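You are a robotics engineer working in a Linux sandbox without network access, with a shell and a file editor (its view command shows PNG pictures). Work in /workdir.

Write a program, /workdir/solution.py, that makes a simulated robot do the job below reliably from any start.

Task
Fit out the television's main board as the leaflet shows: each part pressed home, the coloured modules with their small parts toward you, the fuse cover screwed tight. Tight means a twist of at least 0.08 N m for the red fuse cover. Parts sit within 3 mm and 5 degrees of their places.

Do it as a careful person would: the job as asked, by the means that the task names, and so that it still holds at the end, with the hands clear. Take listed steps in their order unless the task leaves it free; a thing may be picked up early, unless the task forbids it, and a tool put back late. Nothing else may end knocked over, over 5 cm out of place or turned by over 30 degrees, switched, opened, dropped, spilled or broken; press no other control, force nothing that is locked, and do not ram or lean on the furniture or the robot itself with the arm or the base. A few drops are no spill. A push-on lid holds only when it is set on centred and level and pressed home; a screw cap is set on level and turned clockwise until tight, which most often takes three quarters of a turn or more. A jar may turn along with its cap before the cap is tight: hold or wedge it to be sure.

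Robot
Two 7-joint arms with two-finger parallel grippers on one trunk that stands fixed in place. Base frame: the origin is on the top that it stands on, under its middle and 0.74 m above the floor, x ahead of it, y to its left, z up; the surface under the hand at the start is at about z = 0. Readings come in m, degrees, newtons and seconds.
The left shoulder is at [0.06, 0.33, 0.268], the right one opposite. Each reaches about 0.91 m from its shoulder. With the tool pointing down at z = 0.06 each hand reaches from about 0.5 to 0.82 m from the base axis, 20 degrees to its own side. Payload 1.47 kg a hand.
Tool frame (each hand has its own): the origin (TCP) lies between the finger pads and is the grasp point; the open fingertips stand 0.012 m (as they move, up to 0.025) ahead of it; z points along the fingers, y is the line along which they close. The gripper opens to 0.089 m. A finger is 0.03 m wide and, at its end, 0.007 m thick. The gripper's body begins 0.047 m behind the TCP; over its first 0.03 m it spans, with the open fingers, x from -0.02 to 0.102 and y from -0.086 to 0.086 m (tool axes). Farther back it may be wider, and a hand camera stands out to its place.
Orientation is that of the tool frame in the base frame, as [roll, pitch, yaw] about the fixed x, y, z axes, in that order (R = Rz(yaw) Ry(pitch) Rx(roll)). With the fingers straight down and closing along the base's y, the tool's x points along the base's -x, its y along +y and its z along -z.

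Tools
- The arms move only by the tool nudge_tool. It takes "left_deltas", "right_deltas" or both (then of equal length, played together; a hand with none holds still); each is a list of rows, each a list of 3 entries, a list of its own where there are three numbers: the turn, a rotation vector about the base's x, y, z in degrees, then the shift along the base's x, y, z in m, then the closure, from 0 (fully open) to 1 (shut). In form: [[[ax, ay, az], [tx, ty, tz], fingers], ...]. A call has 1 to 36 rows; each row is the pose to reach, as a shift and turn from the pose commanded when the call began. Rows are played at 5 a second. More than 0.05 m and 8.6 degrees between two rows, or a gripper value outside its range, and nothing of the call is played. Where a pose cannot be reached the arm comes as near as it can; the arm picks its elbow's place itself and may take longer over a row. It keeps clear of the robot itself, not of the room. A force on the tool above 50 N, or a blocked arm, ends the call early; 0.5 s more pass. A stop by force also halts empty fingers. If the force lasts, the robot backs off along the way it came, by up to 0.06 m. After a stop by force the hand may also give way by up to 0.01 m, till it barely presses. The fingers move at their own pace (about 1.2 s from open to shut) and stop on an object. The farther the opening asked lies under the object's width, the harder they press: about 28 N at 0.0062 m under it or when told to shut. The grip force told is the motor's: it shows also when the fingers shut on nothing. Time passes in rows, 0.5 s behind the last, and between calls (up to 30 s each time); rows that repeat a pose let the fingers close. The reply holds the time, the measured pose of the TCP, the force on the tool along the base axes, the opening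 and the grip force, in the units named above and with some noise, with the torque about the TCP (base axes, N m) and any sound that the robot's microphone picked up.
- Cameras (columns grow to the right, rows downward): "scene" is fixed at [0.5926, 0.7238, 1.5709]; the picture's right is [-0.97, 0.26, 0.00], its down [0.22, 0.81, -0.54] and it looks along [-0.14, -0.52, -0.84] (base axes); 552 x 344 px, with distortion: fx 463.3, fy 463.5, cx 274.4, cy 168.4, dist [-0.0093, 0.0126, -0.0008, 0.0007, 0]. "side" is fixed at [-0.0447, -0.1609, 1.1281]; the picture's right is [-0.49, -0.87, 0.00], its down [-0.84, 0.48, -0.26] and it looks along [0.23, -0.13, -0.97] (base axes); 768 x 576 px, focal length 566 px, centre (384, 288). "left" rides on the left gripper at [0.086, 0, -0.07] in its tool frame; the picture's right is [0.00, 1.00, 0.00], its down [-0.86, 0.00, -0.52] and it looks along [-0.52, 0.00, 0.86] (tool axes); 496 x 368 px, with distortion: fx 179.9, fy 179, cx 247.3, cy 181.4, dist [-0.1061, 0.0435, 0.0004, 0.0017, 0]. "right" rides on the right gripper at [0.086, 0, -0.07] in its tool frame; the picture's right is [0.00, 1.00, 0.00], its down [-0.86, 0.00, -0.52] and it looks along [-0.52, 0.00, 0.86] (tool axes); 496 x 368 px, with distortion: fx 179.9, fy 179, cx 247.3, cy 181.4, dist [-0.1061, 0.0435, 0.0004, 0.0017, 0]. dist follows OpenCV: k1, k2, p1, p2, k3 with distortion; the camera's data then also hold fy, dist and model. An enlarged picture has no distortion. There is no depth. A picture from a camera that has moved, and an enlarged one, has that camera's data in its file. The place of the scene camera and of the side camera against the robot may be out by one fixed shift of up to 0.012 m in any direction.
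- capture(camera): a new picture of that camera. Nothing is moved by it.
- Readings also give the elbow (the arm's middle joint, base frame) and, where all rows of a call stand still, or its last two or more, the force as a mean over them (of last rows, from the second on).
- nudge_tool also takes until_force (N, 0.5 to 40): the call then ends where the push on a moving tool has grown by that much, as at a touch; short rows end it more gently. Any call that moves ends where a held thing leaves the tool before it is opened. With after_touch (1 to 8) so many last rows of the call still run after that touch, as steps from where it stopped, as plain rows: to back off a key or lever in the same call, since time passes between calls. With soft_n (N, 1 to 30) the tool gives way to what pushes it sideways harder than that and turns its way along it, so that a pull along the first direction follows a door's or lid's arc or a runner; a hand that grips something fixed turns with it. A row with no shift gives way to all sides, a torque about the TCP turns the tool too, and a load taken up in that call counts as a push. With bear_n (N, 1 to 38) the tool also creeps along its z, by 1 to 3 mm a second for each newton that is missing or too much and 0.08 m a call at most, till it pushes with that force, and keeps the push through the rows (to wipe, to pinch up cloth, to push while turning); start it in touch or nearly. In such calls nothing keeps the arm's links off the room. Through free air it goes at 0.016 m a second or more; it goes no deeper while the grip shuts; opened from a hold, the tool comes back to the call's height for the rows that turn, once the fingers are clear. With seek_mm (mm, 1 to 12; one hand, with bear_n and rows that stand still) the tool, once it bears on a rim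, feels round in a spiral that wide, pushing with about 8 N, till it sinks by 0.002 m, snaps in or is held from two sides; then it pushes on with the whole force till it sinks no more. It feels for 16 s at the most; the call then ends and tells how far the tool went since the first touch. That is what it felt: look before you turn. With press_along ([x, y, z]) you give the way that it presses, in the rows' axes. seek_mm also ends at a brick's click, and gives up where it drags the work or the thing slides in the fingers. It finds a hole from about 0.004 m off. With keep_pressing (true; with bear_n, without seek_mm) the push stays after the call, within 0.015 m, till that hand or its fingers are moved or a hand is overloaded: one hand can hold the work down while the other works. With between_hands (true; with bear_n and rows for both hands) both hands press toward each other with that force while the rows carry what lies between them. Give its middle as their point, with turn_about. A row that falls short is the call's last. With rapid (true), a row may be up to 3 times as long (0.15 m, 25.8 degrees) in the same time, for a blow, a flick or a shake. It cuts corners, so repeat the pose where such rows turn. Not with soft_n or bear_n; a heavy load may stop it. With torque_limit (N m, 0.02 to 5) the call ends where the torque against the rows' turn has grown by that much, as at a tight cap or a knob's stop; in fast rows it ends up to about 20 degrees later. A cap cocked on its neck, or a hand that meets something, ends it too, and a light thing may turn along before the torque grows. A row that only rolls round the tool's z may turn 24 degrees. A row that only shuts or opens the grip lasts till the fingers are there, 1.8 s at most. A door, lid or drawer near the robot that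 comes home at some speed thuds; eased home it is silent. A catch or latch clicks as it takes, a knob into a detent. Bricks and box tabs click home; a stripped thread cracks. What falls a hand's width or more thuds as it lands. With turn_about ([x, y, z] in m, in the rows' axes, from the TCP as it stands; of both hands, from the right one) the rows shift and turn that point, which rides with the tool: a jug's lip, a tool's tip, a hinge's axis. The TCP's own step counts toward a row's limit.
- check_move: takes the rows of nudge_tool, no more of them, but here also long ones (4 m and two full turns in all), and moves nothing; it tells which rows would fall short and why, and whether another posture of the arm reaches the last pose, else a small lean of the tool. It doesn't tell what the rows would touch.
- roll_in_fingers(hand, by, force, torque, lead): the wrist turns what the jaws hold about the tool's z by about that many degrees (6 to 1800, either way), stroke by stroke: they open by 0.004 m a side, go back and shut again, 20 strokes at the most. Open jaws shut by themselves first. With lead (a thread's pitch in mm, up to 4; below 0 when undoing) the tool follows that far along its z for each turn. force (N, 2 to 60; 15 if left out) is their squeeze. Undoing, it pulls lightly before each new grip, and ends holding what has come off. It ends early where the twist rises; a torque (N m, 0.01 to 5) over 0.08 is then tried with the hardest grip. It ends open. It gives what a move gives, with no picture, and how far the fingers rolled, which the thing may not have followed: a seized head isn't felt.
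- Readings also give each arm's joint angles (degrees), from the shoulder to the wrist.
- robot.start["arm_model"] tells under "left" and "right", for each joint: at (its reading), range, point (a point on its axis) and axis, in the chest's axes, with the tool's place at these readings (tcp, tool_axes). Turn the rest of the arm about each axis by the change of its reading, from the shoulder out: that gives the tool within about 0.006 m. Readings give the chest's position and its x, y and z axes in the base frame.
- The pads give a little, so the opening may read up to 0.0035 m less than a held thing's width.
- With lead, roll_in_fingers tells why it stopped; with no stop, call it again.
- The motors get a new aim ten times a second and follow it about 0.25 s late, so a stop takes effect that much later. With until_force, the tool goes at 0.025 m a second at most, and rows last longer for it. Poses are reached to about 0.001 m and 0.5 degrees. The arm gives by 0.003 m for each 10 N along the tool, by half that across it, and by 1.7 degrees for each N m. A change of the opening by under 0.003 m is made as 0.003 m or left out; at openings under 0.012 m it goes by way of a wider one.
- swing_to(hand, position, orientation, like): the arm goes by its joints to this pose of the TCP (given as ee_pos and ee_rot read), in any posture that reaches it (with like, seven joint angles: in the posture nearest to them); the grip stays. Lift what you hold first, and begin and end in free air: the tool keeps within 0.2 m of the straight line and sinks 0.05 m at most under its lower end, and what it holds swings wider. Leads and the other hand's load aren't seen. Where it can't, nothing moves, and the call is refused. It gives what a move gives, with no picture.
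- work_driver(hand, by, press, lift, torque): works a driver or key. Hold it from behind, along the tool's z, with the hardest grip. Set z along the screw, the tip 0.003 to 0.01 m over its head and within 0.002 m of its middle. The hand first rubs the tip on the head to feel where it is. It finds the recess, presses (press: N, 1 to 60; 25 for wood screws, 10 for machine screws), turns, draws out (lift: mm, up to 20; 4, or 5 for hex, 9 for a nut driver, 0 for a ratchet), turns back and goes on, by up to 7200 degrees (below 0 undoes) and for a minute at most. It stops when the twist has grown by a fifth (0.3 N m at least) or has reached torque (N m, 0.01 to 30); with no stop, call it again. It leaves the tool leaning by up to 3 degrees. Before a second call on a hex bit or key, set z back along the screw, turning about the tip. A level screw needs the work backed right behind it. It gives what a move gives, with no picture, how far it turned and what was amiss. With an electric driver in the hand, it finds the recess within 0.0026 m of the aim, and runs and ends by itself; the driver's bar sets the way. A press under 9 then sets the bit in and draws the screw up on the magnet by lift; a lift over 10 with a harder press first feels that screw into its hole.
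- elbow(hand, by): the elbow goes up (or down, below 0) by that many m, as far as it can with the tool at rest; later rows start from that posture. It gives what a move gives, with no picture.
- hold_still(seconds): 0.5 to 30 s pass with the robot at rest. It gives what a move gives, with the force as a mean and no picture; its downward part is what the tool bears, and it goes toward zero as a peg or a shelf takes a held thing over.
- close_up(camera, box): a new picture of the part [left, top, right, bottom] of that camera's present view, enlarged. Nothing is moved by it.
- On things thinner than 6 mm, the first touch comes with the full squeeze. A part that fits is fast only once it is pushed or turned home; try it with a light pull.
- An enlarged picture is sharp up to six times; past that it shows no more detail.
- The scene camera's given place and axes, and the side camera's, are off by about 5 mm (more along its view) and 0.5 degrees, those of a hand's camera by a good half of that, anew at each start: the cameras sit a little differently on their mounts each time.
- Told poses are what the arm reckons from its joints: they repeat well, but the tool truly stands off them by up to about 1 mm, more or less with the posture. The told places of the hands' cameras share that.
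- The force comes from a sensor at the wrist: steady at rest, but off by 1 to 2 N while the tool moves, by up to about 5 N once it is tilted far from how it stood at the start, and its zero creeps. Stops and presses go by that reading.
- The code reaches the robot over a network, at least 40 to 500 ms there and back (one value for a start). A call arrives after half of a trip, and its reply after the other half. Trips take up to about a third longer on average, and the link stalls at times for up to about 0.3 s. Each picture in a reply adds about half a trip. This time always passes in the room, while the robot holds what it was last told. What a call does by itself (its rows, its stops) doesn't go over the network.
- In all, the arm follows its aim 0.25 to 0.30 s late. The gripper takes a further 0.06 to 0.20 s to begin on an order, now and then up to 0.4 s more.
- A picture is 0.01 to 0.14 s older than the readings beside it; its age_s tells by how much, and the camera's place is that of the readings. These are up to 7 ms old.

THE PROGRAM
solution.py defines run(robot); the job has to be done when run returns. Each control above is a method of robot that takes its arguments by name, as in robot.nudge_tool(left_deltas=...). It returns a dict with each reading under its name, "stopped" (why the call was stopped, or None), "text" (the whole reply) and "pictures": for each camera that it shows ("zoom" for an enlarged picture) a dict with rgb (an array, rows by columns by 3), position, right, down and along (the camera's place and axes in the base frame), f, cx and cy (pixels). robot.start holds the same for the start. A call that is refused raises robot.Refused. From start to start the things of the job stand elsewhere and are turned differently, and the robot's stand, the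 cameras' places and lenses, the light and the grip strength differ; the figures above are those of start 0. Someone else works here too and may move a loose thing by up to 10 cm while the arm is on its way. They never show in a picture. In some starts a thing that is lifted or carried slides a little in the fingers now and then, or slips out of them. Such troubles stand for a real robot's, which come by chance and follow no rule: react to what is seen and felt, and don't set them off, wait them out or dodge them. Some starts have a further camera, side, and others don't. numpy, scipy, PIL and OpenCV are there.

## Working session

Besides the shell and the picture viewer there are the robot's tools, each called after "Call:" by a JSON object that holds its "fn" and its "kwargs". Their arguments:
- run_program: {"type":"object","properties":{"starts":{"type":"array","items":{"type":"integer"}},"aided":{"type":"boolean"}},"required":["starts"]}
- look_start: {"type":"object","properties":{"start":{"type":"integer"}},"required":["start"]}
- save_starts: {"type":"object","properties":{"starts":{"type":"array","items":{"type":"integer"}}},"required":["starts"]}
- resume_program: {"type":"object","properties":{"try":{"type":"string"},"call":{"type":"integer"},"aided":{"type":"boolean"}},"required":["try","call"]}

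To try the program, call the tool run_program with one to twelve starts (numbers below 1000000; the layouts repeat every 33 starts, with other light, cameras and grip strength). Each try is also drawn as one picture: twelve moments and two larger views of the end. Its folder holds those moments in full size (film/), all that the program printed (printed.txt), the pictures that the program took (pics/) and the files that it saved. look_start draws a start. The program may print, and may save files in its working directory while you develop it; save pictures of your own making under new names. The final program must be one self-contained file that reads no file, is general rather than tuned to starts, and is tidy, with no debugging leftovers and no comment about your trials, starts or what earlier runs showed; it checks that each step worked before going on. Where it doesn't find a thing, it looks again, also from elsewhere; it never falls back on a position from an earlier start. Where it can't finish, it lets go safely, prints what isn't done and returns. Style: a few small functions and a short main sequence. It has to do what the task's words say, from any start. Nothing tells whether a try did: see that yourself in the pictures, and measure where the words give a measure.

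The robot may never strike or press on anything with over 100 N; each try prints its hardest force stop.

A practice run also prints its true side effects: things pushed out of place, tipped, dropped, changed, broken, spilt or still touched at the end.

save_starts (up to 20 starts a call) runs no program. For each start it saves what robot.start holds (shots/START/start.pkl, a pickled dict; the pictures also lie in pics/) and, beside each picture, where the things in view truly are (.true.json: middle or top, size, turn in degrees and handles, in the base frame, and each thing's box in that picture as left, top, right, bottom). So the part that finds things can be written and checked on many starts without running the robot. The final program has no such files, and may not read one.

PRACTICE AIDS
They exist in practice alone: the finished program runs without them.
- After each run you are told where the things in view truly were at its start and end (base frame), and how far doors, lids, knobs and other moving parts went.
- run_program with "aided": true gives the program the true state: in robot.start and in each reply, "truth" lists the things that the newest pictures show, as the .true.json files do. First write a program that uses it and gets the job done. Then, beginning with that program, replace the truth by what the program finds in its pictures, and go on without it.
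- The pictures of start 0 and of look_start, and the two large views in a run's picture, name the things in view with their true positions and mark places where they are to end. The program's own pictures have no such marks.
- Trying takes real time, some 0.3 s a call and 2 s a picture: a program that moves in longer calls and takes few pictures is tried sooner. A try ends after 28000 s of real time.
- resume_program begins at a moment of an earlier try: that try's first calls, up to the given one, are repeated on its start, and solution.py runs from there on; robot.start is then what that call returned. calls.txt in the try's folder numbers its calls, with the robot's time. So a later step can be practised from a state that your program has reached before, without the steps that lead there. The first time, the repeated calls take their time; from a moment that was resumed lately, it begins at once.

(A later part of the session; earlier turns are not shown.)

```bash
cd /workdir && ls -la . src dev && wc -l src/* && cat src/00_head.py src/10_geometry.py src/15_models.py
```

```text
.:
total 72
drwxr-xr-x  8 agent agent  4096 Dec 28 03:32 .
drwxr-xr-x 22 root  root   4096 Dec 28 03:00 ..
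drwxr-xr-x  2 agent agent  4096 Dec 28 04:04 dev
drwxr-xr-x  2 agent agent  4096 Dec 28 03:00 pics
drwxr-xr-x 24 agent agent  4096 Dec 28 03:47 runs
drwxr-xr-x 35 agent agent  4096 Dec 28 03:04 shots
-rw-r--r--  1 agent agent 37341 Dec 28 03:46 solution.py
drwxr-xr-x  2 agent agent  4096 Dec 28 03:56 src
drwxr-xr-x  3 agent agent  4096 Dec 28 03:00 start0

dev:
total 100188
drwxr-xr-x 2 agent agent     4096 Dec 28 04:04 .
drwxr-xr-x 8 agent agent     4096 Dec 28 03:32 ..
-rw-r--r-- 1 agent agent     3287 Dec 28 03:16 ba.py
-rw-r--r-- 1 agent agent     2573 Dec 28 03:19 ba2.py
-rw-r--r-- 1 agent agent 28889072 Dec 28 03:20 boardviews.pkl
-rw-r--r-- 1 agent agent      239 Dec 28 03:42 build.py
-rw-r--r-- 1 agent agent     7981 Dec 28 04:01 cal13.pkl
-rw-r--r-- 1 agent agent      960 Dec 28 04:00 cal13.py
-rw-r--r-- 1 agent agent     1553 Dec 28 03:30 caps.py
-rw-r--r-- 1 agent agent 56356709 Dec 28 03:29 carve.pkl
-rw-r--r-- 1 agent agent     2626 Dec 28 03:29 carve.py
-rw-r--r-- 1 agent agent     4060 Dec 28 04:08 core.py
-rw-r--r-- 1 agent agent     1711 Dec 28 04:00 em.py
-rw-r--r-- 1 agent agent     2056 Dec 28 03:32 fit_board.py
-rw-r--r-- 1 agent agent     1806 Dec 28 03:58 fit_board2.py
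-rw-r--r-- 1 agent agent      769 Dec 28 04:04 fit_leaf.py
-rw-r--r-- 1 agent agent     2206 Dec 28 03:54 fit_left.py
-rw-r--r-- 1 agent agent     2007 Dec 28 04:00 fit_palette.py
-rw-r--r-- 1 agent agent     3374 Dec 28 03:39 fit_parts.py
-rw-r--r-- 1 agent agent    39112 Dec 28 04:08 found13.pkl
-rw-r--r-- 1 agent agent     1054 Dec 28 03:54 label0.py
-rw-r--r-- 1 agent agent     1338 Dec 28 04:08 label1.py
-rw-r--r-- 1 agent agent     1861 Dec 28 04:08 label2.py
-rw-r--r-- 1 agent agent    99645 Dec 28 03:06 layouts.png
-rw-r--r-- 1 agent agent      872 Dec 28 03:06 layouts.py
-rw-r--r-- 1 agent agent     3181 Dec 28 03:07 lib0.py
-rw-r--r-- 1 agent agent  3551126 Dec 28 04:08 m.png
-rw-r--r-- 1 agent agent  2287792 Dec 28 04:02 m2.png
-rw-r--r-- 1 agent agent     1216 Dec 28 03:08 mont.py
-rw-r--r-- 1 agent agent     1413 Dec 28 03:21 ortho.py
-rw-r--r-- 1 agent agent     1427 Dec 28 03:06 plot_layouts.py
-rw-r--r-- 1 agent agent    31831 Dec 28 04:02 poses13.pkl
-rw-r--r-- 1 agent agent      796 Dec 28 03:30 room.py
-rw-r--r-- 1 agent agent      730 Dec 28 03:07 s1.py
-rw-r--r-- 1 agent agent     1055 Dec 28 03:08 s2.py
-rw-r--r-- 1 agent agent     1208 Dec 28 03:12 s3.py
-rw-r--r-- 1 agent agent     1278 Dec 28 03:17 s4.py
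-rw-r--r-- 1 agent agent     1447 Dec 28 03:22 s5.py
-rw-r--r-- 1 agent agent     2434 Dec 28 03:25 s6.py
-rw-r--r-- 1 agent agent     3463 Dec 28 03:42 s7.py
-rw-r--r-- 1 agent agent     3225 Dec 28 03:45 s8.py
-rw-r--r-- 1 agent agent     1056 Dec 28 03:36 t1.py
-rw-r--r-- 1 agent agent     1709 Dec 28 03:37 t2.py
-rw-r--r-- 1 agent agent     1241 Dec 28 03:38 t3.py
-rw-r--r-- 1 agent agent      756 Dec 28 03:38 t4.py
-rw-r--r-- 1 agent agent      993 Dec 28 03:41 t5.py
-rw-r--r-- 1 agent agent      183 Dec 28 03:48 t6.py
-rw-r--r-- 1 agent agent      212 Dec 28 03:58 t7.py
-rw-r--r-- 1 agent agent     1004 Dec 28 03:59 t8.py
-rw-r--r-- 1 agent agent      972 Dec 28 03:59 t9.py
-rw-r--r-- 1 agent agent 11144316 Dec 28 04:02 tones.pkl

src:
total 76
drwxr-xr-x 2 agent agent 4096 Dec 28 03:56 .
drwxr-xr-x 8 agent agent 4096 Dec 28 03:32 ..
-rw-r--r-- 1 agent agent  326 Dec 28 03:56 00_head.py
-rw-r--r-- 1 agent agent 6735 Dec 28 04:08 10_geometry.py
-rw-r--r-- 1 agent agent 5963 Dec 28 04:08 15_models.py
-rw-r--r-- 1 agent agent 1445 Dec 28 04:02 16_palette.py
-rw-r--r-- 1 agent agent 6317 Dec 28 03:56 20_arm.py
-rw-r--r-- 1 agent agent 5886 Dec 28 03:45 25_clearance.py
-rw-r--r-- 1 agent agent 9465 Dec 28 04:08 30_vision.py
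-rw-r--r-- 1 agent agent 7363 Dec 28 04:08 35_search.py
-rw-r--r-- 1 agent agent 4070 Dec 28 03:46 40_motion.py
-rw-r--r-- 1 agent agent 3069 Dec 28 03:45 50_cell.py
   11 src/00_head.py
  155 src/10_geometry.py
   92 src/15_models.py
   19 src/16_palette.py
  119 src/20_arm.py
  112 src/25_clearance.py
  177 src/30_vision.py
  135 src/35_search.py
   77 src/40_motion.py
   65 src/50_cell.py
  962 total
"""Fit out the television's main board in the leaflet's order."""
import itertools
import math
from dataclasses import dataclass
from functools import cached_property

import cv2
import numpy as np
from scipy.optimize import least_squares
from scipy.sparse.csgraph import dijkstra
from scipy.spatial.transform import Rotation
# ---------------------------------------------------------------- poses and solids

MM = 0.001
X, Y, Z = np.eye(3)


def unit(v):
    return v / np.maximum(np.linalg.norm(v, axis=-1, keepdims=True), 1e-12)


def pose(at=(0, 0, 0), axes=np.eye(3)):
    out = np.eye(4)
    out[:3, :3], out[:3, 3] = axes, at
    return out


def turn(axis, degrees):
    return pose(axes=Rotation.from_rotvec(np.radians(degrees) * np.asarray(axis)).as_matrix())


def inverse(T):
    return pose(-T[:3, :3].T @ T[:3, 3], T[:3, :3].T)


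def apply(T, points):
    return np.asarray(points) @ T[:3, :3].T + T[:3, 3]


def displaced(T, step):
    """T shifted by step[:3] and turned about its own origin by the rotation vector step[3:], in outer axes."""
    return pose(T[:3, 3] + step[:3], Rotation.from_rotvec(step[3:]).as_matrix() @ T[:3, :3])


def step_between(A, B):
    return np.r_[B[:3, 3] - A[:3, 3], Rotation.from_matrix(B[:3, :3] @ A[:3, :3].T).as_rotvec()]


def spread(shift_mm, degrees, axes=np.eye(3)):
    """How far a pose may be out: a column for each of three shifts along the axes and three turns about them."""
    return np.kron(np.eye(2), axes) * (np.r_[np.ones(3) * shift_mm * MM, np.radians(np.ones(3) * degrees)] + 1e-6)


def angle(a, b):
    """Degrees between unit vectors."""
    return np.degrees(np.arccos(np.clip((a * b).sum(-1), -1, 1)))


def lattice(xs, ys, zs=(0.0,)):
    return np.array(list(itertools.product(xs, ys, zs)))


class Solid:
    """A convex body between two polygons (mm), with its faces for ray casting and its edges for matching."""

    def __init__(self, colour, low, high, bevel=0.0, smooth=False):
        self.colour, self.bevel, self.smooth = colour, bevel * MM, smooth
        low, high = np.array(low, float) * MM, np.array(high, float) * MM
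        self.corners = np.vstack([low, high])
        self.middle = (self.corners.min(0) + self.corners.max(0)) / 2
        self.half = np.ptp(self.corners, axis=0) / 2
        n = len(low)
        sides = unit(np.cross(np.roll(low, -1, 0) - low, high - low))
        lid = unit(np.cross(low[1] - low[0], low[2] - low[1]))
        self.normals = np.vstack([sides, -lid, lid])
        self.offsets = (self.normals * np.vstack([low, low[0], high[0]])).sum(1)
        rows = []
        for i in range(n):
            j = (i + 1) % n
            for a, b, face, soft in ((low[i], low[j], -lid, 0), (high[i], high[j], lid, 0),
                                     (low[i], high[i], sides[i - 1], smooth)):
                count = int(np.clip(np.round(np.linalg.norm(b - a) / (2 * MM)), smooth, 30))
                rows += [np.r_[a + (b - a) * (k + 0.5) / count, unit(b - a), sides[i], face, soft]
                         for k in range(count)]
        self.edges = np.reshape(rows, (-1, 13))

    def shifted(self, by):
        return Solid(self.colour, *np.split(self.corners / MM + by, 2), self.bevel / MM, self.smooth)

    def depth(self, eye, rays):
        """Where each ray enters, in units of its length; inf for a miss."""
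        slope = rays @ self.normals.T
        reach = (self.offsets - self.normals @ eye) / np.where(np.abs(slope) < 1e-12, 1e-12, slope)
        enter = np.where(slope <= -1e-12, reach, -np.inf).max(1)
        leave = np.where(slope > -1e-12, reach, np.inf).min(1)
        return np.where((enter <= leave) & (enter > 0), enter, np.inf)

    def outline(self, eye):
        """Points and directions of the edges that face the eye, and which of them are contours."""
        point, along, one, other, soft = np.split(self.edges, [3, 6, 9, 12], axis=1)
        faces = [((eye - point) * normal).sum(1) > 0 for normal in (one, other)]
        contour = faces[0] != faces[1]
        keep = contour | (faces[0] & (soft[:, 0] == 0))
        outward = unit(np.cross(along, eye - point))
        outward *= np.sign((outward * (one + other)).sum(1, keepdims=True))
        outward = np.where(contour[:, None], outward, unit(one + other))
        core = (one + other) / (1 + (one * other).sum(1, keepdims=True))
        return point[keep], (self.bevel * (outward - core))[keep], along[keep], contour[keep]


def span(extent):
    return (-extent / 2, extent / 2) if np.isscalar(extent) else extent


def block(colour, x, y, z, at=(0, 0), bevel=0.0):
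    """A box; each extent is a range, or a size about the middle."""
    (x0, x1), (y0, y1) = np.add(span(x), at[0]), np.add(span(y), at[1])
    low, high = ([(x0, y0, h), (x1, y0, h), (x1, y1, h), (x0, y1, h)] for h in span(z))
    return Solid(colour, low, high, bevel)


def drum(colour, diameter, z, at=(0, 0), bevel=0.0, top=None):
    """An upright cylinder, or a cone that narrows to the diameter top."""
    angles = np.arange(24) * np.pi / 12
    circle = np.c_[np.cos(angles), np.sin(angles)] * 1.004 / 2
    low, high = (np.c_[circle * d + at, np.full(24, h)] for d, h in zip((diameter, top or diameter), z))
    return Solid(colour, low, high, bevel, smooth=True)


def paint(solid):
    """A patch of colour that has no edges to match."""
    solid.edges = np.empty((0, 13))
    return solid


def cast(bodies, eye, rays):
    """Depth and colour of the first solid on each ray; bodies are (solids, pose) pairs."""
    depth, colour = np.full(len(rays), np.inf), np.full(len(rays), -1)
    lengths = np.linalg.norm(rays, axis=1)
    for solids, T in bodies:
        start, ways = apply(inverse(T), eye), rays @ T[:3, :3]
        for solid in solids:
            to = solid.middle - start
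            near = np.flatnonzero(to @ to - (ways @ to / lengths) ** 2 <= solid.half @ solid.half)
            found = solid.depth(start, ways[near])
            first = found < depth[near]
            depth[near[first]], colour[near[first]] = found[first], solid.colour
    return depth, colour


class Skin:
    """Points spread evenly over what shows of some solids from six sides; each stands for the same area."""

    def __init__(self, solids, count=400):
        corners = np.vstack([solid.corners for solid in solids])
        low, size = corners.min(0), np.ptp(corners, axis=0)
        self.area, rows = 2 * size @ np.roll(size, 1) / count, []
        for normal in (X, Y, Z, -X, -Y, -Z):
            counts = np.where(normal, 1, np.ceil(size / np.sqrt(self.area))).astype(int)
            eye = low + size / 2 + 50 * normal
            rays = low + size * (np.array(list(np.ndindex(*counts))) + 0.5) / counts - eye
            depth, colour = cast([(solids, np.eye(4))], eye, rays)
            hit = np.isfinite(depth)
            rows.append(np.c_[eye + rays[hit] * depth[hit, None], np.tile(normal, (hit.sum(), 1)), colour[hit]])
        self.points, self.normals, colours = np.split(np.vstack(rows), [3, 6], axis=1)
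        self.colours = colours[:, 0].astype(int)
# ---------------------------------------------------------------- the parts and the bench, in mm
# A part's frame lies in the middle of its foot: x across its thickness, y along its width, z up.

WOOD, SLATE, CIRCUIT, PAPER, BLACK, METAL, WHITE, RED, ORANGE, COPPER, YELLOW, GREEN, BLUE, UNKNOWN = range(14)


@dataclass(eq=False)
class Kind:
    name: str
    solids: list
    socket: list
    marks: tuple = ()           # details that tell its ends apart
    seat: float = 29.0          # height of its foot once home
    mouth: float = 37.0         # height of its foot where it first meets the board's fittings
    ways: int = 2               # how many ways round it may go in

    def __post_init__(self):
        corners = np.vstack([solid.corners for solid in self.solids])
        self.middle = Z * corners[:, 2].max() / 2
        self.half = np.abs(corners - self.middle).max(0)
        self.hull = block(UNKNOWN, *(2 * self.half[:2] / MM), (0, 2 * self.half[2] / MM))
        self.skin = Skin(self.solids)
        self.round = self.ways > 2
        self.spins = np.array([turn(Z, 360 * way / self.ways) for way in range(self.ways)])


def collar(colour, x, y, wall=2.4, top=37):
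    """A socket's frame; the hollow is drawn as a thin lid."""
    return [block(colour, x, y, (29, top)), block(UNKNOWN, x - 2 * wall, y - 2 * wall, (top, top + 0.02))]


def ring(colour, outer, inner, top):
    return [drum(colour, outer, (29, top)), drum(UNKNOWN, inner, (top, top + 0.02))]


def module(name, colour):
    small_parts = paint(block(UNKNOWN, (-0.9, -0.8), 42, (9, 37)))
    return Kind(f"{name} module", [block(colour, 12, 46, (38, 49), bevel=1.2), block(colour, 1.6, 44, (8, 38)),
                                   block(colour, 5, 38, (0, 8), bevel=0.8), small_parts],
                collar(colour, 11.6, 44, wall=2.7), ways=1)


MODULES = {name: module(name, colour) for name, colour in
           dict(blue=BLUE, yellow=YELLOW, red=RED, white=WHITE, green=GREEN).items()}
FLYBACK = Kind("flyback transformer",
               [drum(BLACK, 31.4, (6.5, 51), bevel=2), drum(RED, 12, (51, 60), bevel=1.5),
                block(YELLOW, 17, 23, (0, 6.5), bevel=0.8),
                *(block(BLACK, 10, 10, (10, 46), at=(0, y), bevel=1.2) for y in (-18, 18))],
               collar(BLACK, 23.6, 29.6))
SINK = Kind("heat sink", [block(METAL, 9, 18, (0, 34)), paint(block(METAL, 3, 31, (0, 34))),
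                          *(block(METAL, 18, 1.2, (0, 34), at=(0, y)) for y in (-15.4, -12.2, -9, 9, 12.2, 15.4))],
            [block(METAL, 4.3, 10.2, (29, 48.8))], marks=(block(UNKNOWN, 6.4, 12.4, (-0.05, 0)),), mouth=49)
CAN = Kind("shield can", [block(COPPER, 25.4, 55.4, (0, 55), bevel=0.3)], collar(METAL, 30.4, 60.6, wall=1.9, top=34.2),
           marks=tuple(drum(BLACK, 3.6, (55, 55.05), at=(0, y)) for y in (-13.8, 0, 13.8)), mouth=79)
CAPACITOR = Kind("capacitor", [drum(BLUE, 24.5, (0, 41.8), bevel=1), drum(METAL, 19, (41.8, 42))],
                 ring(METAL, 32, 25.8, 39), mouth=39, ways=12)
TUNER = Kind("tuner", [block(METAL, 18, 54, (6.5, 46.6), bevel=0.5), block(YELLOW, 7.3, 44.5, (0, 6.5), bevel=0.8)],
             collar(BLACK, 13.6, 51.7))
RELAY = Kind("relay", [block(ORANGE, 17.6, 21.6, (11.5, 35), bevel=1.2), block(BLACK, 18, 22, (7, 11.5), bevel=0.5),
                       block(YELLOW, 11.5, 14.5, (0, 7), bevel=0.8)], collar(BLACK, 17.7, 21.4))
FUSE = Kind("fuse", [drum(WHITE, 6.1, (0, 32), bevel=0.5)], ring(BLACK, 13.9, 6.7, 48), mouth=48, ways=12)
COVER = Kind("fuse cover", [drum(RED, 23.5, (0, 25))], [], marks=(drum(UNKNOWN, 15, (-0.05, 0)),), seat=38, mouth=62, ways=12)
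POWER = Kind("power transformer",
             [block(BLACK, 16, 44, (8, 45)), block(YELLOW, 35, 28.6, (14.7, 36), bevel=3),
              block(YELLOW, 20.5, 26.5, (0, 6.5), bevel=0.8),
              *(block(BLACK, 36, 31, z) for z in ((6.5, 8), (13, 14.7), (36, 37.7)))], collar(BLACK, 27.7, 33.7))

# The leaflet's steps, with each socket's place from the middle of the board.
STEPS = [(MODULES["blue"], (72.6, -8.9)), (MODULES["yellow"], (72.6, 58.3)), (MODULES["red"], (72.6, 125.4)),
         (FLYBACK, (72.6, -128.1)), (SINK, (72.6, -70.0)), (SINK, (5.5, -22.0)),
         (MODULES["white"], (5.5, 45.2)), (MODULES["green"], (5.5, 122.2)), (CAN, (5.5, 45.2)), (CAN, (5.5, 122.2)),
         (CAPACITOR, (5.5, -78.1)), (CAPACITOR, (5.5, -130.2)), (TUNER, (-65.6, 120.1)),
         (RELAY, (-65.6, 54.9)), (RELAY, (-65.6, 7.9)), (FUSE, (-65.6, -45.2)), (COVER, (-65.6, -45.2)),
         (POWER, (-65.6, -118.3))]

FRAME = [block(CIRCUIT, 211, 331, (27, 29)),
         *(block(BLUE, 221, 16.5, (0, 32), at=(0, y), bevel=0.8) for y in (-173.7, 173.7)),
         *(block(BLUE, 221, 16, (0, 27), at=(0, y)) for y in (-158, 158)),
         *(drum(METAL, 16, (32, 36.5), at=(x, y), bevel=0.6) for x in (-98.3, 98.3) for y in (-169.3, 169.3))]
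SOCKETS = [solid.shifted((*at, 0)) for kind, at in STEPS for solid in kind.socket]
BOARD = FRAME + SOCKETS
TRAYS = [block(SLATE, (-99.5, 75.3), (237, 418), (0, 6)), block(SLATE, (-99.5, 36), (-416, -238), (0, 6))]
NESTS = [*(block(SLATE, 13, 47, (6, 13.5), at) for at in ((-13, 282), (47, 282), (-13, 368), (47, 368), (-73, 368))),
         *(block(SLATE, 22, 26, (6, 13.5), at=(-72.5, y)) for y in (-268, -325)),
         block(SLATE, 16, 55, (6, 13.5), at=(-73, 282)), block(SLATE, 28, 33, (6, 13.5), at=(-2, -277)),
         block(SLATE, 32, 37, (6, 13.5), at=(-2, -366.5)), drum(SLATE, 16, (6, 18.5), at=(-73, -385))]
TABLE = [block(WOOD, (-415, 435), (-575, 1500), (-40, 0))]
SURROUNDS = [block(UNKNOWN, (430, 600), (-700, 1500), (0, 1500)), block(UNKNOWN, (-900, 600), (-700, -570), (0, 1500)),
             block(UNKNOWN, (-130, 170), (505, 1200), (0, 25)), block(UNKNOWN, (140, 435), (650, 1300), (0, 300))]
# The leaflet on its stand, in a frame that leans back as it does.
LEAFLET = [Solid(PAPER, *([(0, y, 0), (168, y, 91), (0, y, 302)] for y in (210, -210)))]
LEAFLET_LEAN = turn(Y, 28.5)
```

```bash
cd /workdir && cat src/16_palette.py src/20_arm.py src/25_clearance.py
```

```text
# How each colour looks beside the bench's wood: shades of a mean tone (see View.tones) and its three spreads.
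PALETTE = {
    WOOD: [(-0.18, 0.02, 0.02, 0.21, 0.03, 0.03), (0.07, 0.00, 0.01, 0.18, 0.03, 0.03)],
    SLATE: [(-0.44, -0.15, -0.27, 0.23, 0.03, 0.03)],
    CIRCUIT: [(-0.18, 0.14, 0.23, 0.20, 0.03, 0.05), (-0.11, 0.09, 0.11, 0.22, 0.03, 0.05),
              (0.14, 0.02, -0.04, 0.19, 0.03, 0.05), (0.48, -0.08, -0.18, 0.20, 0.04, 0.04)],
    PAPER: [(-0.46, 0.10, 0.05, 0.21, 0.04, 0.06), (-0.03, -0.02, -0.06, 0.22, 0.03, 0.05),
            (0.33, -0.12, -0.20, 0.29, 0.03, 0.03)],
    BLACK: [(-1.17, 0.00, -0.08, 0.31, 0.06, 0.09), (-0.70, -0.12, -0.24, 0.34, 0.03, 0.04)],
    METAL: [(0.09, -0.12, -0.18, 0.23, 0.03, 0.04), (0.49, -0.15, -0.23, 0.24, 0.03, 0.04)],
    WHITE: [(-0.34, -0.11, -0.17, 0.31, 0.03, 0.04), (0.69, -0.15, -0.23, 0.15, 0.03, 0.03)],
    RED: [(-0.86, 0.78, -0.04, 0.25, 0.15, 0.08), (-0.20, 0.72, -0.19, 0.24, 0.15, 0.04)],
    ORANGE: [(-0.33, 0.42, 0.48, 0.29, 0.03, 0.08), (-0.11, 0.33, 0.24, 0.27, 0.04, 0.08)],
    COPPER: [(-0.62, 0.27, 0.47, 0.16, 0.03, 0.08), (-0.04, 0.13, 0.24, 0.25, 0.04, 0.04),
             (0.56, -0.04, 0.09, 0.16, 0.07, 0.06)],
    YELLOW: [(-0.52, 0.10, 0.70, 0.25, 0.05, 0.27), (0.18, 0.02, 0.52, 0.20, 0.03, 0.12)],
    GREEN: [(-0.10, -0.64, 0.14, 0.34, 0.14, 0.09)],
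    BLUE: [(-0.33, -0.36, -0.66, 0.23, 0.03, 0.03), (-0.14, -0.29, -0.58, 0.28, 0.03, 0.04)],
}
# ---------------------------------------------------------------- the arms' geometry
# Joint angles are in degrees and in the right arm's sense; lengths are those of an arm stretched upward.

SHOULDER = {"left": np.array([0.06, 0.33, 0.268]), "right": np.array([0.06, -0.33, 0.268])}
SENSE = {"left": np.array([-1, 1, -1, 1, -1, 1, -1]), "right": np.ones(7)}
ELBOW, WRIST = np.array([0.0525, 0, 0.293]), np.array([-0.025, 0, 0.6355])
TOOL = pose([-0.101, 0, 0.8824], np.diag([-1, -1, 1]))
PIVOTS = np.array([0 * Z, 0 * Z, 0 * Z, ELBOW, WRIST, WRIST, TOOL[:3, 3]])
LOWEST, HIGHEST = np.array([-175, -116, -175, -3, -175, -95, -175]), np.array([175, 118, 175, 181, 175, 178, 175])
DOWN = pose(axes=np.diag([-1, 1, -1]))
CAMERA = pose([0.086, 0, -0.07], np.array([[0, 1, 0], [-0.8555, 0, -0.5178], [-0.5178, 0, 0.8555]]).T)
WIDEST = 88.9 * MM


def beads(a, b, radius):
    """Balls (centre and radius) that fill a capsule given in mm."""
    count = 1 + int(np.ceil(np.linalg.norm(np.subtract(b, a)) / (0.8 * radius)))
    return np.c_[np.linspace(a, b, count), np.full(count, radius)] * MM


LIMBS = [(0, beads((0, 0, -240), (0, 0, -110), 50)), (1, beads((0, 0, -70), (0, 0, 5), 52)),
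         (2, beads((0, 65, 0), (0, 65, 110), 50)), (2, beads((0, 0, 130), (0, 0, 200), 48)),
         (3, beads((15, 0, 230), (52, 0, 293), 48)), (4, beads((52, -60, 293), (-25, -50, 390), 46)),
         (4, beads((-25, 0, 400), (-25, 0, 470), 43)), (5, beads((-25, -30, 500), (-25, -60, 530), 33)),
         (5, beads((-25, -68, 560), (-25, -85, 635), 35)), (6, beads((-25, -55, 635), (-25, 0, 635), 43)),
         (6, beads((-101, 0, 615), (-101, 0, 700), 42))]
LINK_BALLS = np.vstack([balls for _, balls in LIMBS])
LINK_OF = np.concatenate([[link] * len(balls) for link, balls in LIMBS])
BODY_BALLS = np.vstack([beads((0, -14, -105), (0, 14, -105), 38), beads((0, 0, -150), (0, 0, -130), 42),
                        beads((0, -24, -67), (0, 24, -67), 20), beads((-43, 0, -92), (-43, 0, -106), 19),
                        beads((45, 0, -110), (75, 0, -95), 14), beads((89, -4, -74), (89, 4, -74), 22)])


def tip_ahead(opening):
    """How far the fingertips stand ahead of the TCP."""
    return np.sqrt(0.055 ** 2 - (opening / 2 - 0.009) ** 2) - 0.0299


def finger_balls(opening):
    """Points on both fingers and balls round their knuckles, in the tool frame."""
    inner, tip = opening / 2 / MM, tip_ahead(opening) / MM
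    skin = [(x, y, tip - back, 0) for back in (0, 5, 10, 16, 23, 31, 40, 50) for x in (-15.5, -8, 0, 8, 15.5)
            for y in (inner, inner + 7 + 0.44 * back)]
    finger = np.vstack([np.array(skin) * MM, beads((0, inner + 22, tip - 64), (0, 42, -90), 20)])
    return np.vstack([finger, finger * [1, -1, 1, 1]])


def moved(T, balls):
    return np.c_[apply(T, balls[:, :3]), balls[:, 3]]


def spin(axis, degrees):
    cross = np.cross(np.eye(3), axis)
    angle = np.radians(degrees)[..., None, None]
    return np.eye(3) + np.sin(angle) * cross + (1 - np.cos(angle)) * (cross @ cross)


def links(side, joints):
    """How each link is displaced from the stretched arm, for rows of joint angles."""
    out = np.tile(pose(SHOULDER[side]), (len(joints), 8, 1, 1))
    for j, pivot in enumerate(PIVOTS):
        R, before = spin(Y if j % 2 else Z, joints[:, j]), out[:, j, :3, :3]
        out[:, j + 1, :3, :3] = before @ R
        out[:, j + 1, :3, 3] = out[:, j, :3, 3] + (before @ (pivot - R @ pivot)[..., None])[..., 0]
    return out


def tool_pose(side, joints):
    return links(side, joints[None])[0, 7] @ TOOL


def arm_balls(side, joints, hand):
    """Centres of the links' balls and then of the hand's (given in the tool frame), for rows of joint angles."""
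    local = np.vstack([LINK_BALLS[:, :3] * [1, SENSE[side][0], 1], apply(TOOL, hand[:, :3])])
    frames = links(side, joints)[:, np.r_[LINK_OF, np.full(len(hand), 7)], :3]
    return np.einsum("nbij,bj->nbi", frames[..., :3], local) + frames[..., 3]


def postures(side, T):
    """Joint angles that reach the tool pose T: a row for each branch and angle of the last joint, NaN if none."""
    q7 = np.repeat(np.arange(-168.0, 169, 4), 2)
    R6 = T[:3, :3] @ TOOL[:3, :3].T @ spin(Z, -q7)
    seen = (SHOULDER[side] - T[:3, 3]) @ R6 - (WRIST - TOOL[:3, 3])
    forearm = WRIST - ELBOW
    with np.errstate(invalid="ignore"):
        bend = np.arccos(((seen ** 2).sum(1) - ELBOW @ ELBOW - forearm @ forearm)
                         / (2 * np.linalg.norm(ELBOW) * np.linalg.norm(forearm)))
        q4 = np.degrees(bend + np.arctan2(*ELBOW[::2]) - np.arctan2(*forearm[::2]))
        wanted = -spin(Y, -q4) @ ELBOW - forearm
        q6 = np.degrees(np.resize([1, -1], len(q7)) * np.arccos(wanted[:, 2] / np.hypot(seen[:, 0], seen[:, 2]))
                        - np.arctan2(seen[:, 0], seen[:, 2]))
    tipped = (spin(Y, q6) @ seen[..., None])[..., 0]
    q5 = np.degrees(np.arctan2(0, wanted[:, 0]) - np.arctan2(tipped[:, 1], tipped[:, 0]))
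    R3 = R6 @ (spin(Y, q4) @ spin(Z, q5) @ spin(Y, q6)).transpose(0, 2, 1)
    shoulder = np.degrees(np.c_[np.arctan2(R3[:, 1, 2], R3[:, 0, 2]), np.arccos(np.clip(R3[:, 2, 2], -1, 1)),
                                np.arctan2(R3[:, 2, 1], -R3[:, 2, 0])])
    rest = np.c_[q4, q5, q6, q7]
    joints = np.vstack([np.c_[shoulder, rest], np.c_[shoulder * [1, -1, 1] + [180, 0, 180], rest]])
    joints = (joints + 180) % 360 - 180
    joints[~((joints > LOWEST + 4) & (joints < HIGHEST - 4)).all(1)] = np.nan
    return joints


def casing(balls):
    return block(UNKNOWN, *np.c_[(balls[:, :3] - balls[:, 3:]).min(0), (balls[:, :3] + balls[:, 3:]).max(0)] / MM)


LIMB_SOLIDS = {side: [casing(balls * [1, sense[0], 1, 1]) for _, balls in LIMBS] for side, sense in SENSE.items()}
PALM = block(UNKNOWN, 42, 172, (-160, -47))


def limbs(side, joints, tcp, opening):
    """The arm and its hand as bodies that may hide things."""
    inner, tip = opening / 2 / MM, tip_ahead(opening) / MM
    finger = Solid(UNKNOWN, *([(-16, inner, z), (16, inner, z), (16, inner + thick, z), (-16, inner + thick, z)]
                              for z, thick in ((tip - 75, 42), (tip + 1, 8))))
    frames = links(side, joints[None])[0]
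    return [([finger, PALM], tcp), ([finger], tcp @ turn(Z, 180)),
            *(([solid], frames[link]) for solid, (link, _) in zip(LIMB_SOLIDS[side], LIMBS))]
# ---------------------------------------------------------------- keeping clear

FAR, SAFE, LINK_MARGIN = 40 * MM, 12 * MM, 8 * MM
LEVER = np.radians([0.65, 0.65, 0.5, 0.55, 0.3, 0.28, 0.12])        # about how far a degree moves the hand
PARKED = np.array([0.0, -20, 0, 68, 0, 122, 0])
STAND = [drum(UNKNOWN, 100, (0, 78)), block(UNKNOWN, (-105, 78), 66, (72, 135)),
         block(UNKNOWN, (-260, 20), 220, (780, 1300)),
         *(solid for y in (-330, 330) for solid in (drum(UNKNOWN, 128, (0, 12), at=(60, y)),
                                                    block(UNKNOWN, (-40, 60), 60, (0, 55), at=(0, y))))]
MAST = beads((-12, 0, 140), (-190, 0, 800), 32)


class Obstacles:
    """Boxes round the solids of (solids, pose) bodies, and balls."""

    def __init__(self, bodies, balls):
        boxes = [(T @ pose(solid.middle), solid.half, 0.0) for solids, T in bodies for solid in solids]
        boxes += [(pose(ball[:3]), np.zeros(3), ball[3]) for ball in balls]
        frames, self.half, self.radius = (np.array(column) for column in zip(*boxes))
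        self.middle, self.axes = frames[:, :3, 3], frames[:, :3, :3]
        extent = (np.abs(self.axes) @ self.half[..., None])[..., 0] + self.radius[:, None] + FAR
        self.low, self.high = self.middle - extent, self.middle + extent

    def gaps(self, centres, radii):
        """The least clearance of each row of balls, FAR at most."""
        low, high = (centres - radii[:, None]).min(1), (centres + radii[:, None]).max(1)
        row, box = np.nonzero(((low[:, None] < self.high) & (high[:, None] > self.low)).all(2))
        out = np.abs((centres[row] - self.middle[box, None]) @ self.axes[box]) - self.half[box, None]
        distance = np.linalg.norm(np.maximum(out, 0), axis=2) + np.minimum(out.max(2), 0)
        gaps = np.full(len(centres), FAR)
        np.minimum.at(gaps, row, (distance - radii).min(1) - self.radius[box])
        return gaps

    def hand_gaps(self, poses, hand):
        poses = np.asarray(poses)
        return self.gaps(hand[:, :3] @ poses[:, :3, :3].transpose(0, 2, 1) + poses[:, None, :3, 3], hand[:, 3])

    def link_gaps(self, side, joints, hand):
        """Clearance of the links from these obstacles, and of the links and the hand from one another."""
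        hand = hand[(hand[:, 3] > 0) | (np.arange(len(hand)) % 9 == 0)]
        centres = arm_balls(side, joints, hand)
        radii, link = np.r_[LINK_BALLS[:, 3], hand[:, 3]], np.r_[LINK_OF, np.full(len(hand), 7)]
        a, b = np.nonzero((link - link[:, None] >= 3) | ((link == 7) & (link[:, None] == 5)))
        own = (np.linalg.norm(centres[:, a] - centres[:, b], axis=2) - radii[a] - radii[b]).min(1)
        limbs = (link >= 2) & (link < 7)
        return np.minimum(own, self.gaps(centres[:, limbs], radii[limbs] + LINK_MARGIN))

    def arm_gaps(self, side, joints, hand):
        return np.minimum(self.link_gaps(side, joints, hand), self.hand_gaps(links(side, joints)[:, 7] @ TOOL, hand))


def hand_balls(opening, load=np.empty((0, 3))):
    """The gripper and the points of what it holds, in the tool frame."""
    return np.vstack([BODY_BALLS, finger_balls(opening), np.c_[load, np.zeros(len(load))]])


def stride(a, b):
    return np.linalg.norm((b - a) * LEVER, axis=-1)


def find_way(side, start, goal, hand, obstacles, rng, detour=False):
    """Postures to pass through from start to goal with straight moves of the joints, or None."""
    def gaps(joints):
        return obstacles.arm_gaps(side, joints, hand)

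    def free(a, b):
        line = np.linspace(a, b, 3 + int(stride(a, b) / (12 * MM)))
        need = np.minimum(SAFE, np.minimum(*(gap - 2 * MM + 0.1 * stride(end, line) for end, gap in ends)))
        return all((gaps(line[part]) >= need[part]).all() for part in np.s_[::4, :])

    ends = list(zip((start, goal), gaps(np.array([start, goal]))))
    if not detour and free(start, goal):
        return [goal]
    for scatter in (20, 35, 55):
        share = rng.choice([0, 0.25, 0.5, 0.75, 1], (160, 1))
        raised = rng.random((160, 1)) * scatter / 55
        nodes = (start + share * (goal - start)) * (1 - raised) + raised * PARKED
        nodes = np.clip(nodes + rng.normal(size=nodes.shape) * scatter * 0.6, LOWEST + 8, HIGHEST - 8)
        nodes = np.vstack([start, goal, nodes[gaps(nodes) > 2 * SAFE][:60]])
        length, checked = stride(nodes[:, None], nodes) + 0.1, set()
        length[:2, :2] = 0
        for _ in range(80):
            before = dijkstra(length, indices=1, return_predecessors=True)[1]
            way = [0]
            while way[-1] > 1 or len(way) == 1:
                way.append(before[way[-1]])
            if way[-1] < 0:
                break
            for a, b in zip(way, way[1:]):
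                if (a, b) not in checked and not free(nodes[a], nodes[b]):
                    length[a, b] = length[b, a] = 0
                    break
                checked.add((a, b))
            else:
                return list(nodes[way[1:]])
    return None


def reachable(side, poses, hand, obstacles, near):
    """The best posture for moving straight through the tool poses: (cost, joints at the first), or None."""
    rows = np.array([postures(side, T) for T in poses])
    rows = rows[:, stride(rows[:-1], rows[1:]).max(0, initial=0) + 0 * rows[0, :, 0] < 0.3]
    if not rows.size:
        return None
    gap = np.min([obstacles.link_gaps(side, joints, hand) for joints in rows], 0)
    slack = np.minimum(rows - LOWEST, HIGHEST - rows).min((0, 2))
    elbows = links(side, rows[-1])[:, 3, 2] @ np.r_[ELBOW, 1]
    cost = (0.5 * stride(near, rows[0]) + 15 * np.maximum(0.025 - gap, 0) + 0.02 * np.maximum(20 - slack, 0)
            + 2 * (0.56 - elbows) + 0.01 * np.maximum(45 - rows[:, :, 3].min(0), 0))
    cost[gap < 4 * MM] = np.inf
    best = cost.argmin()
    return (cost[best], rows[0, best]) if cost[best] < np.inf else None
```

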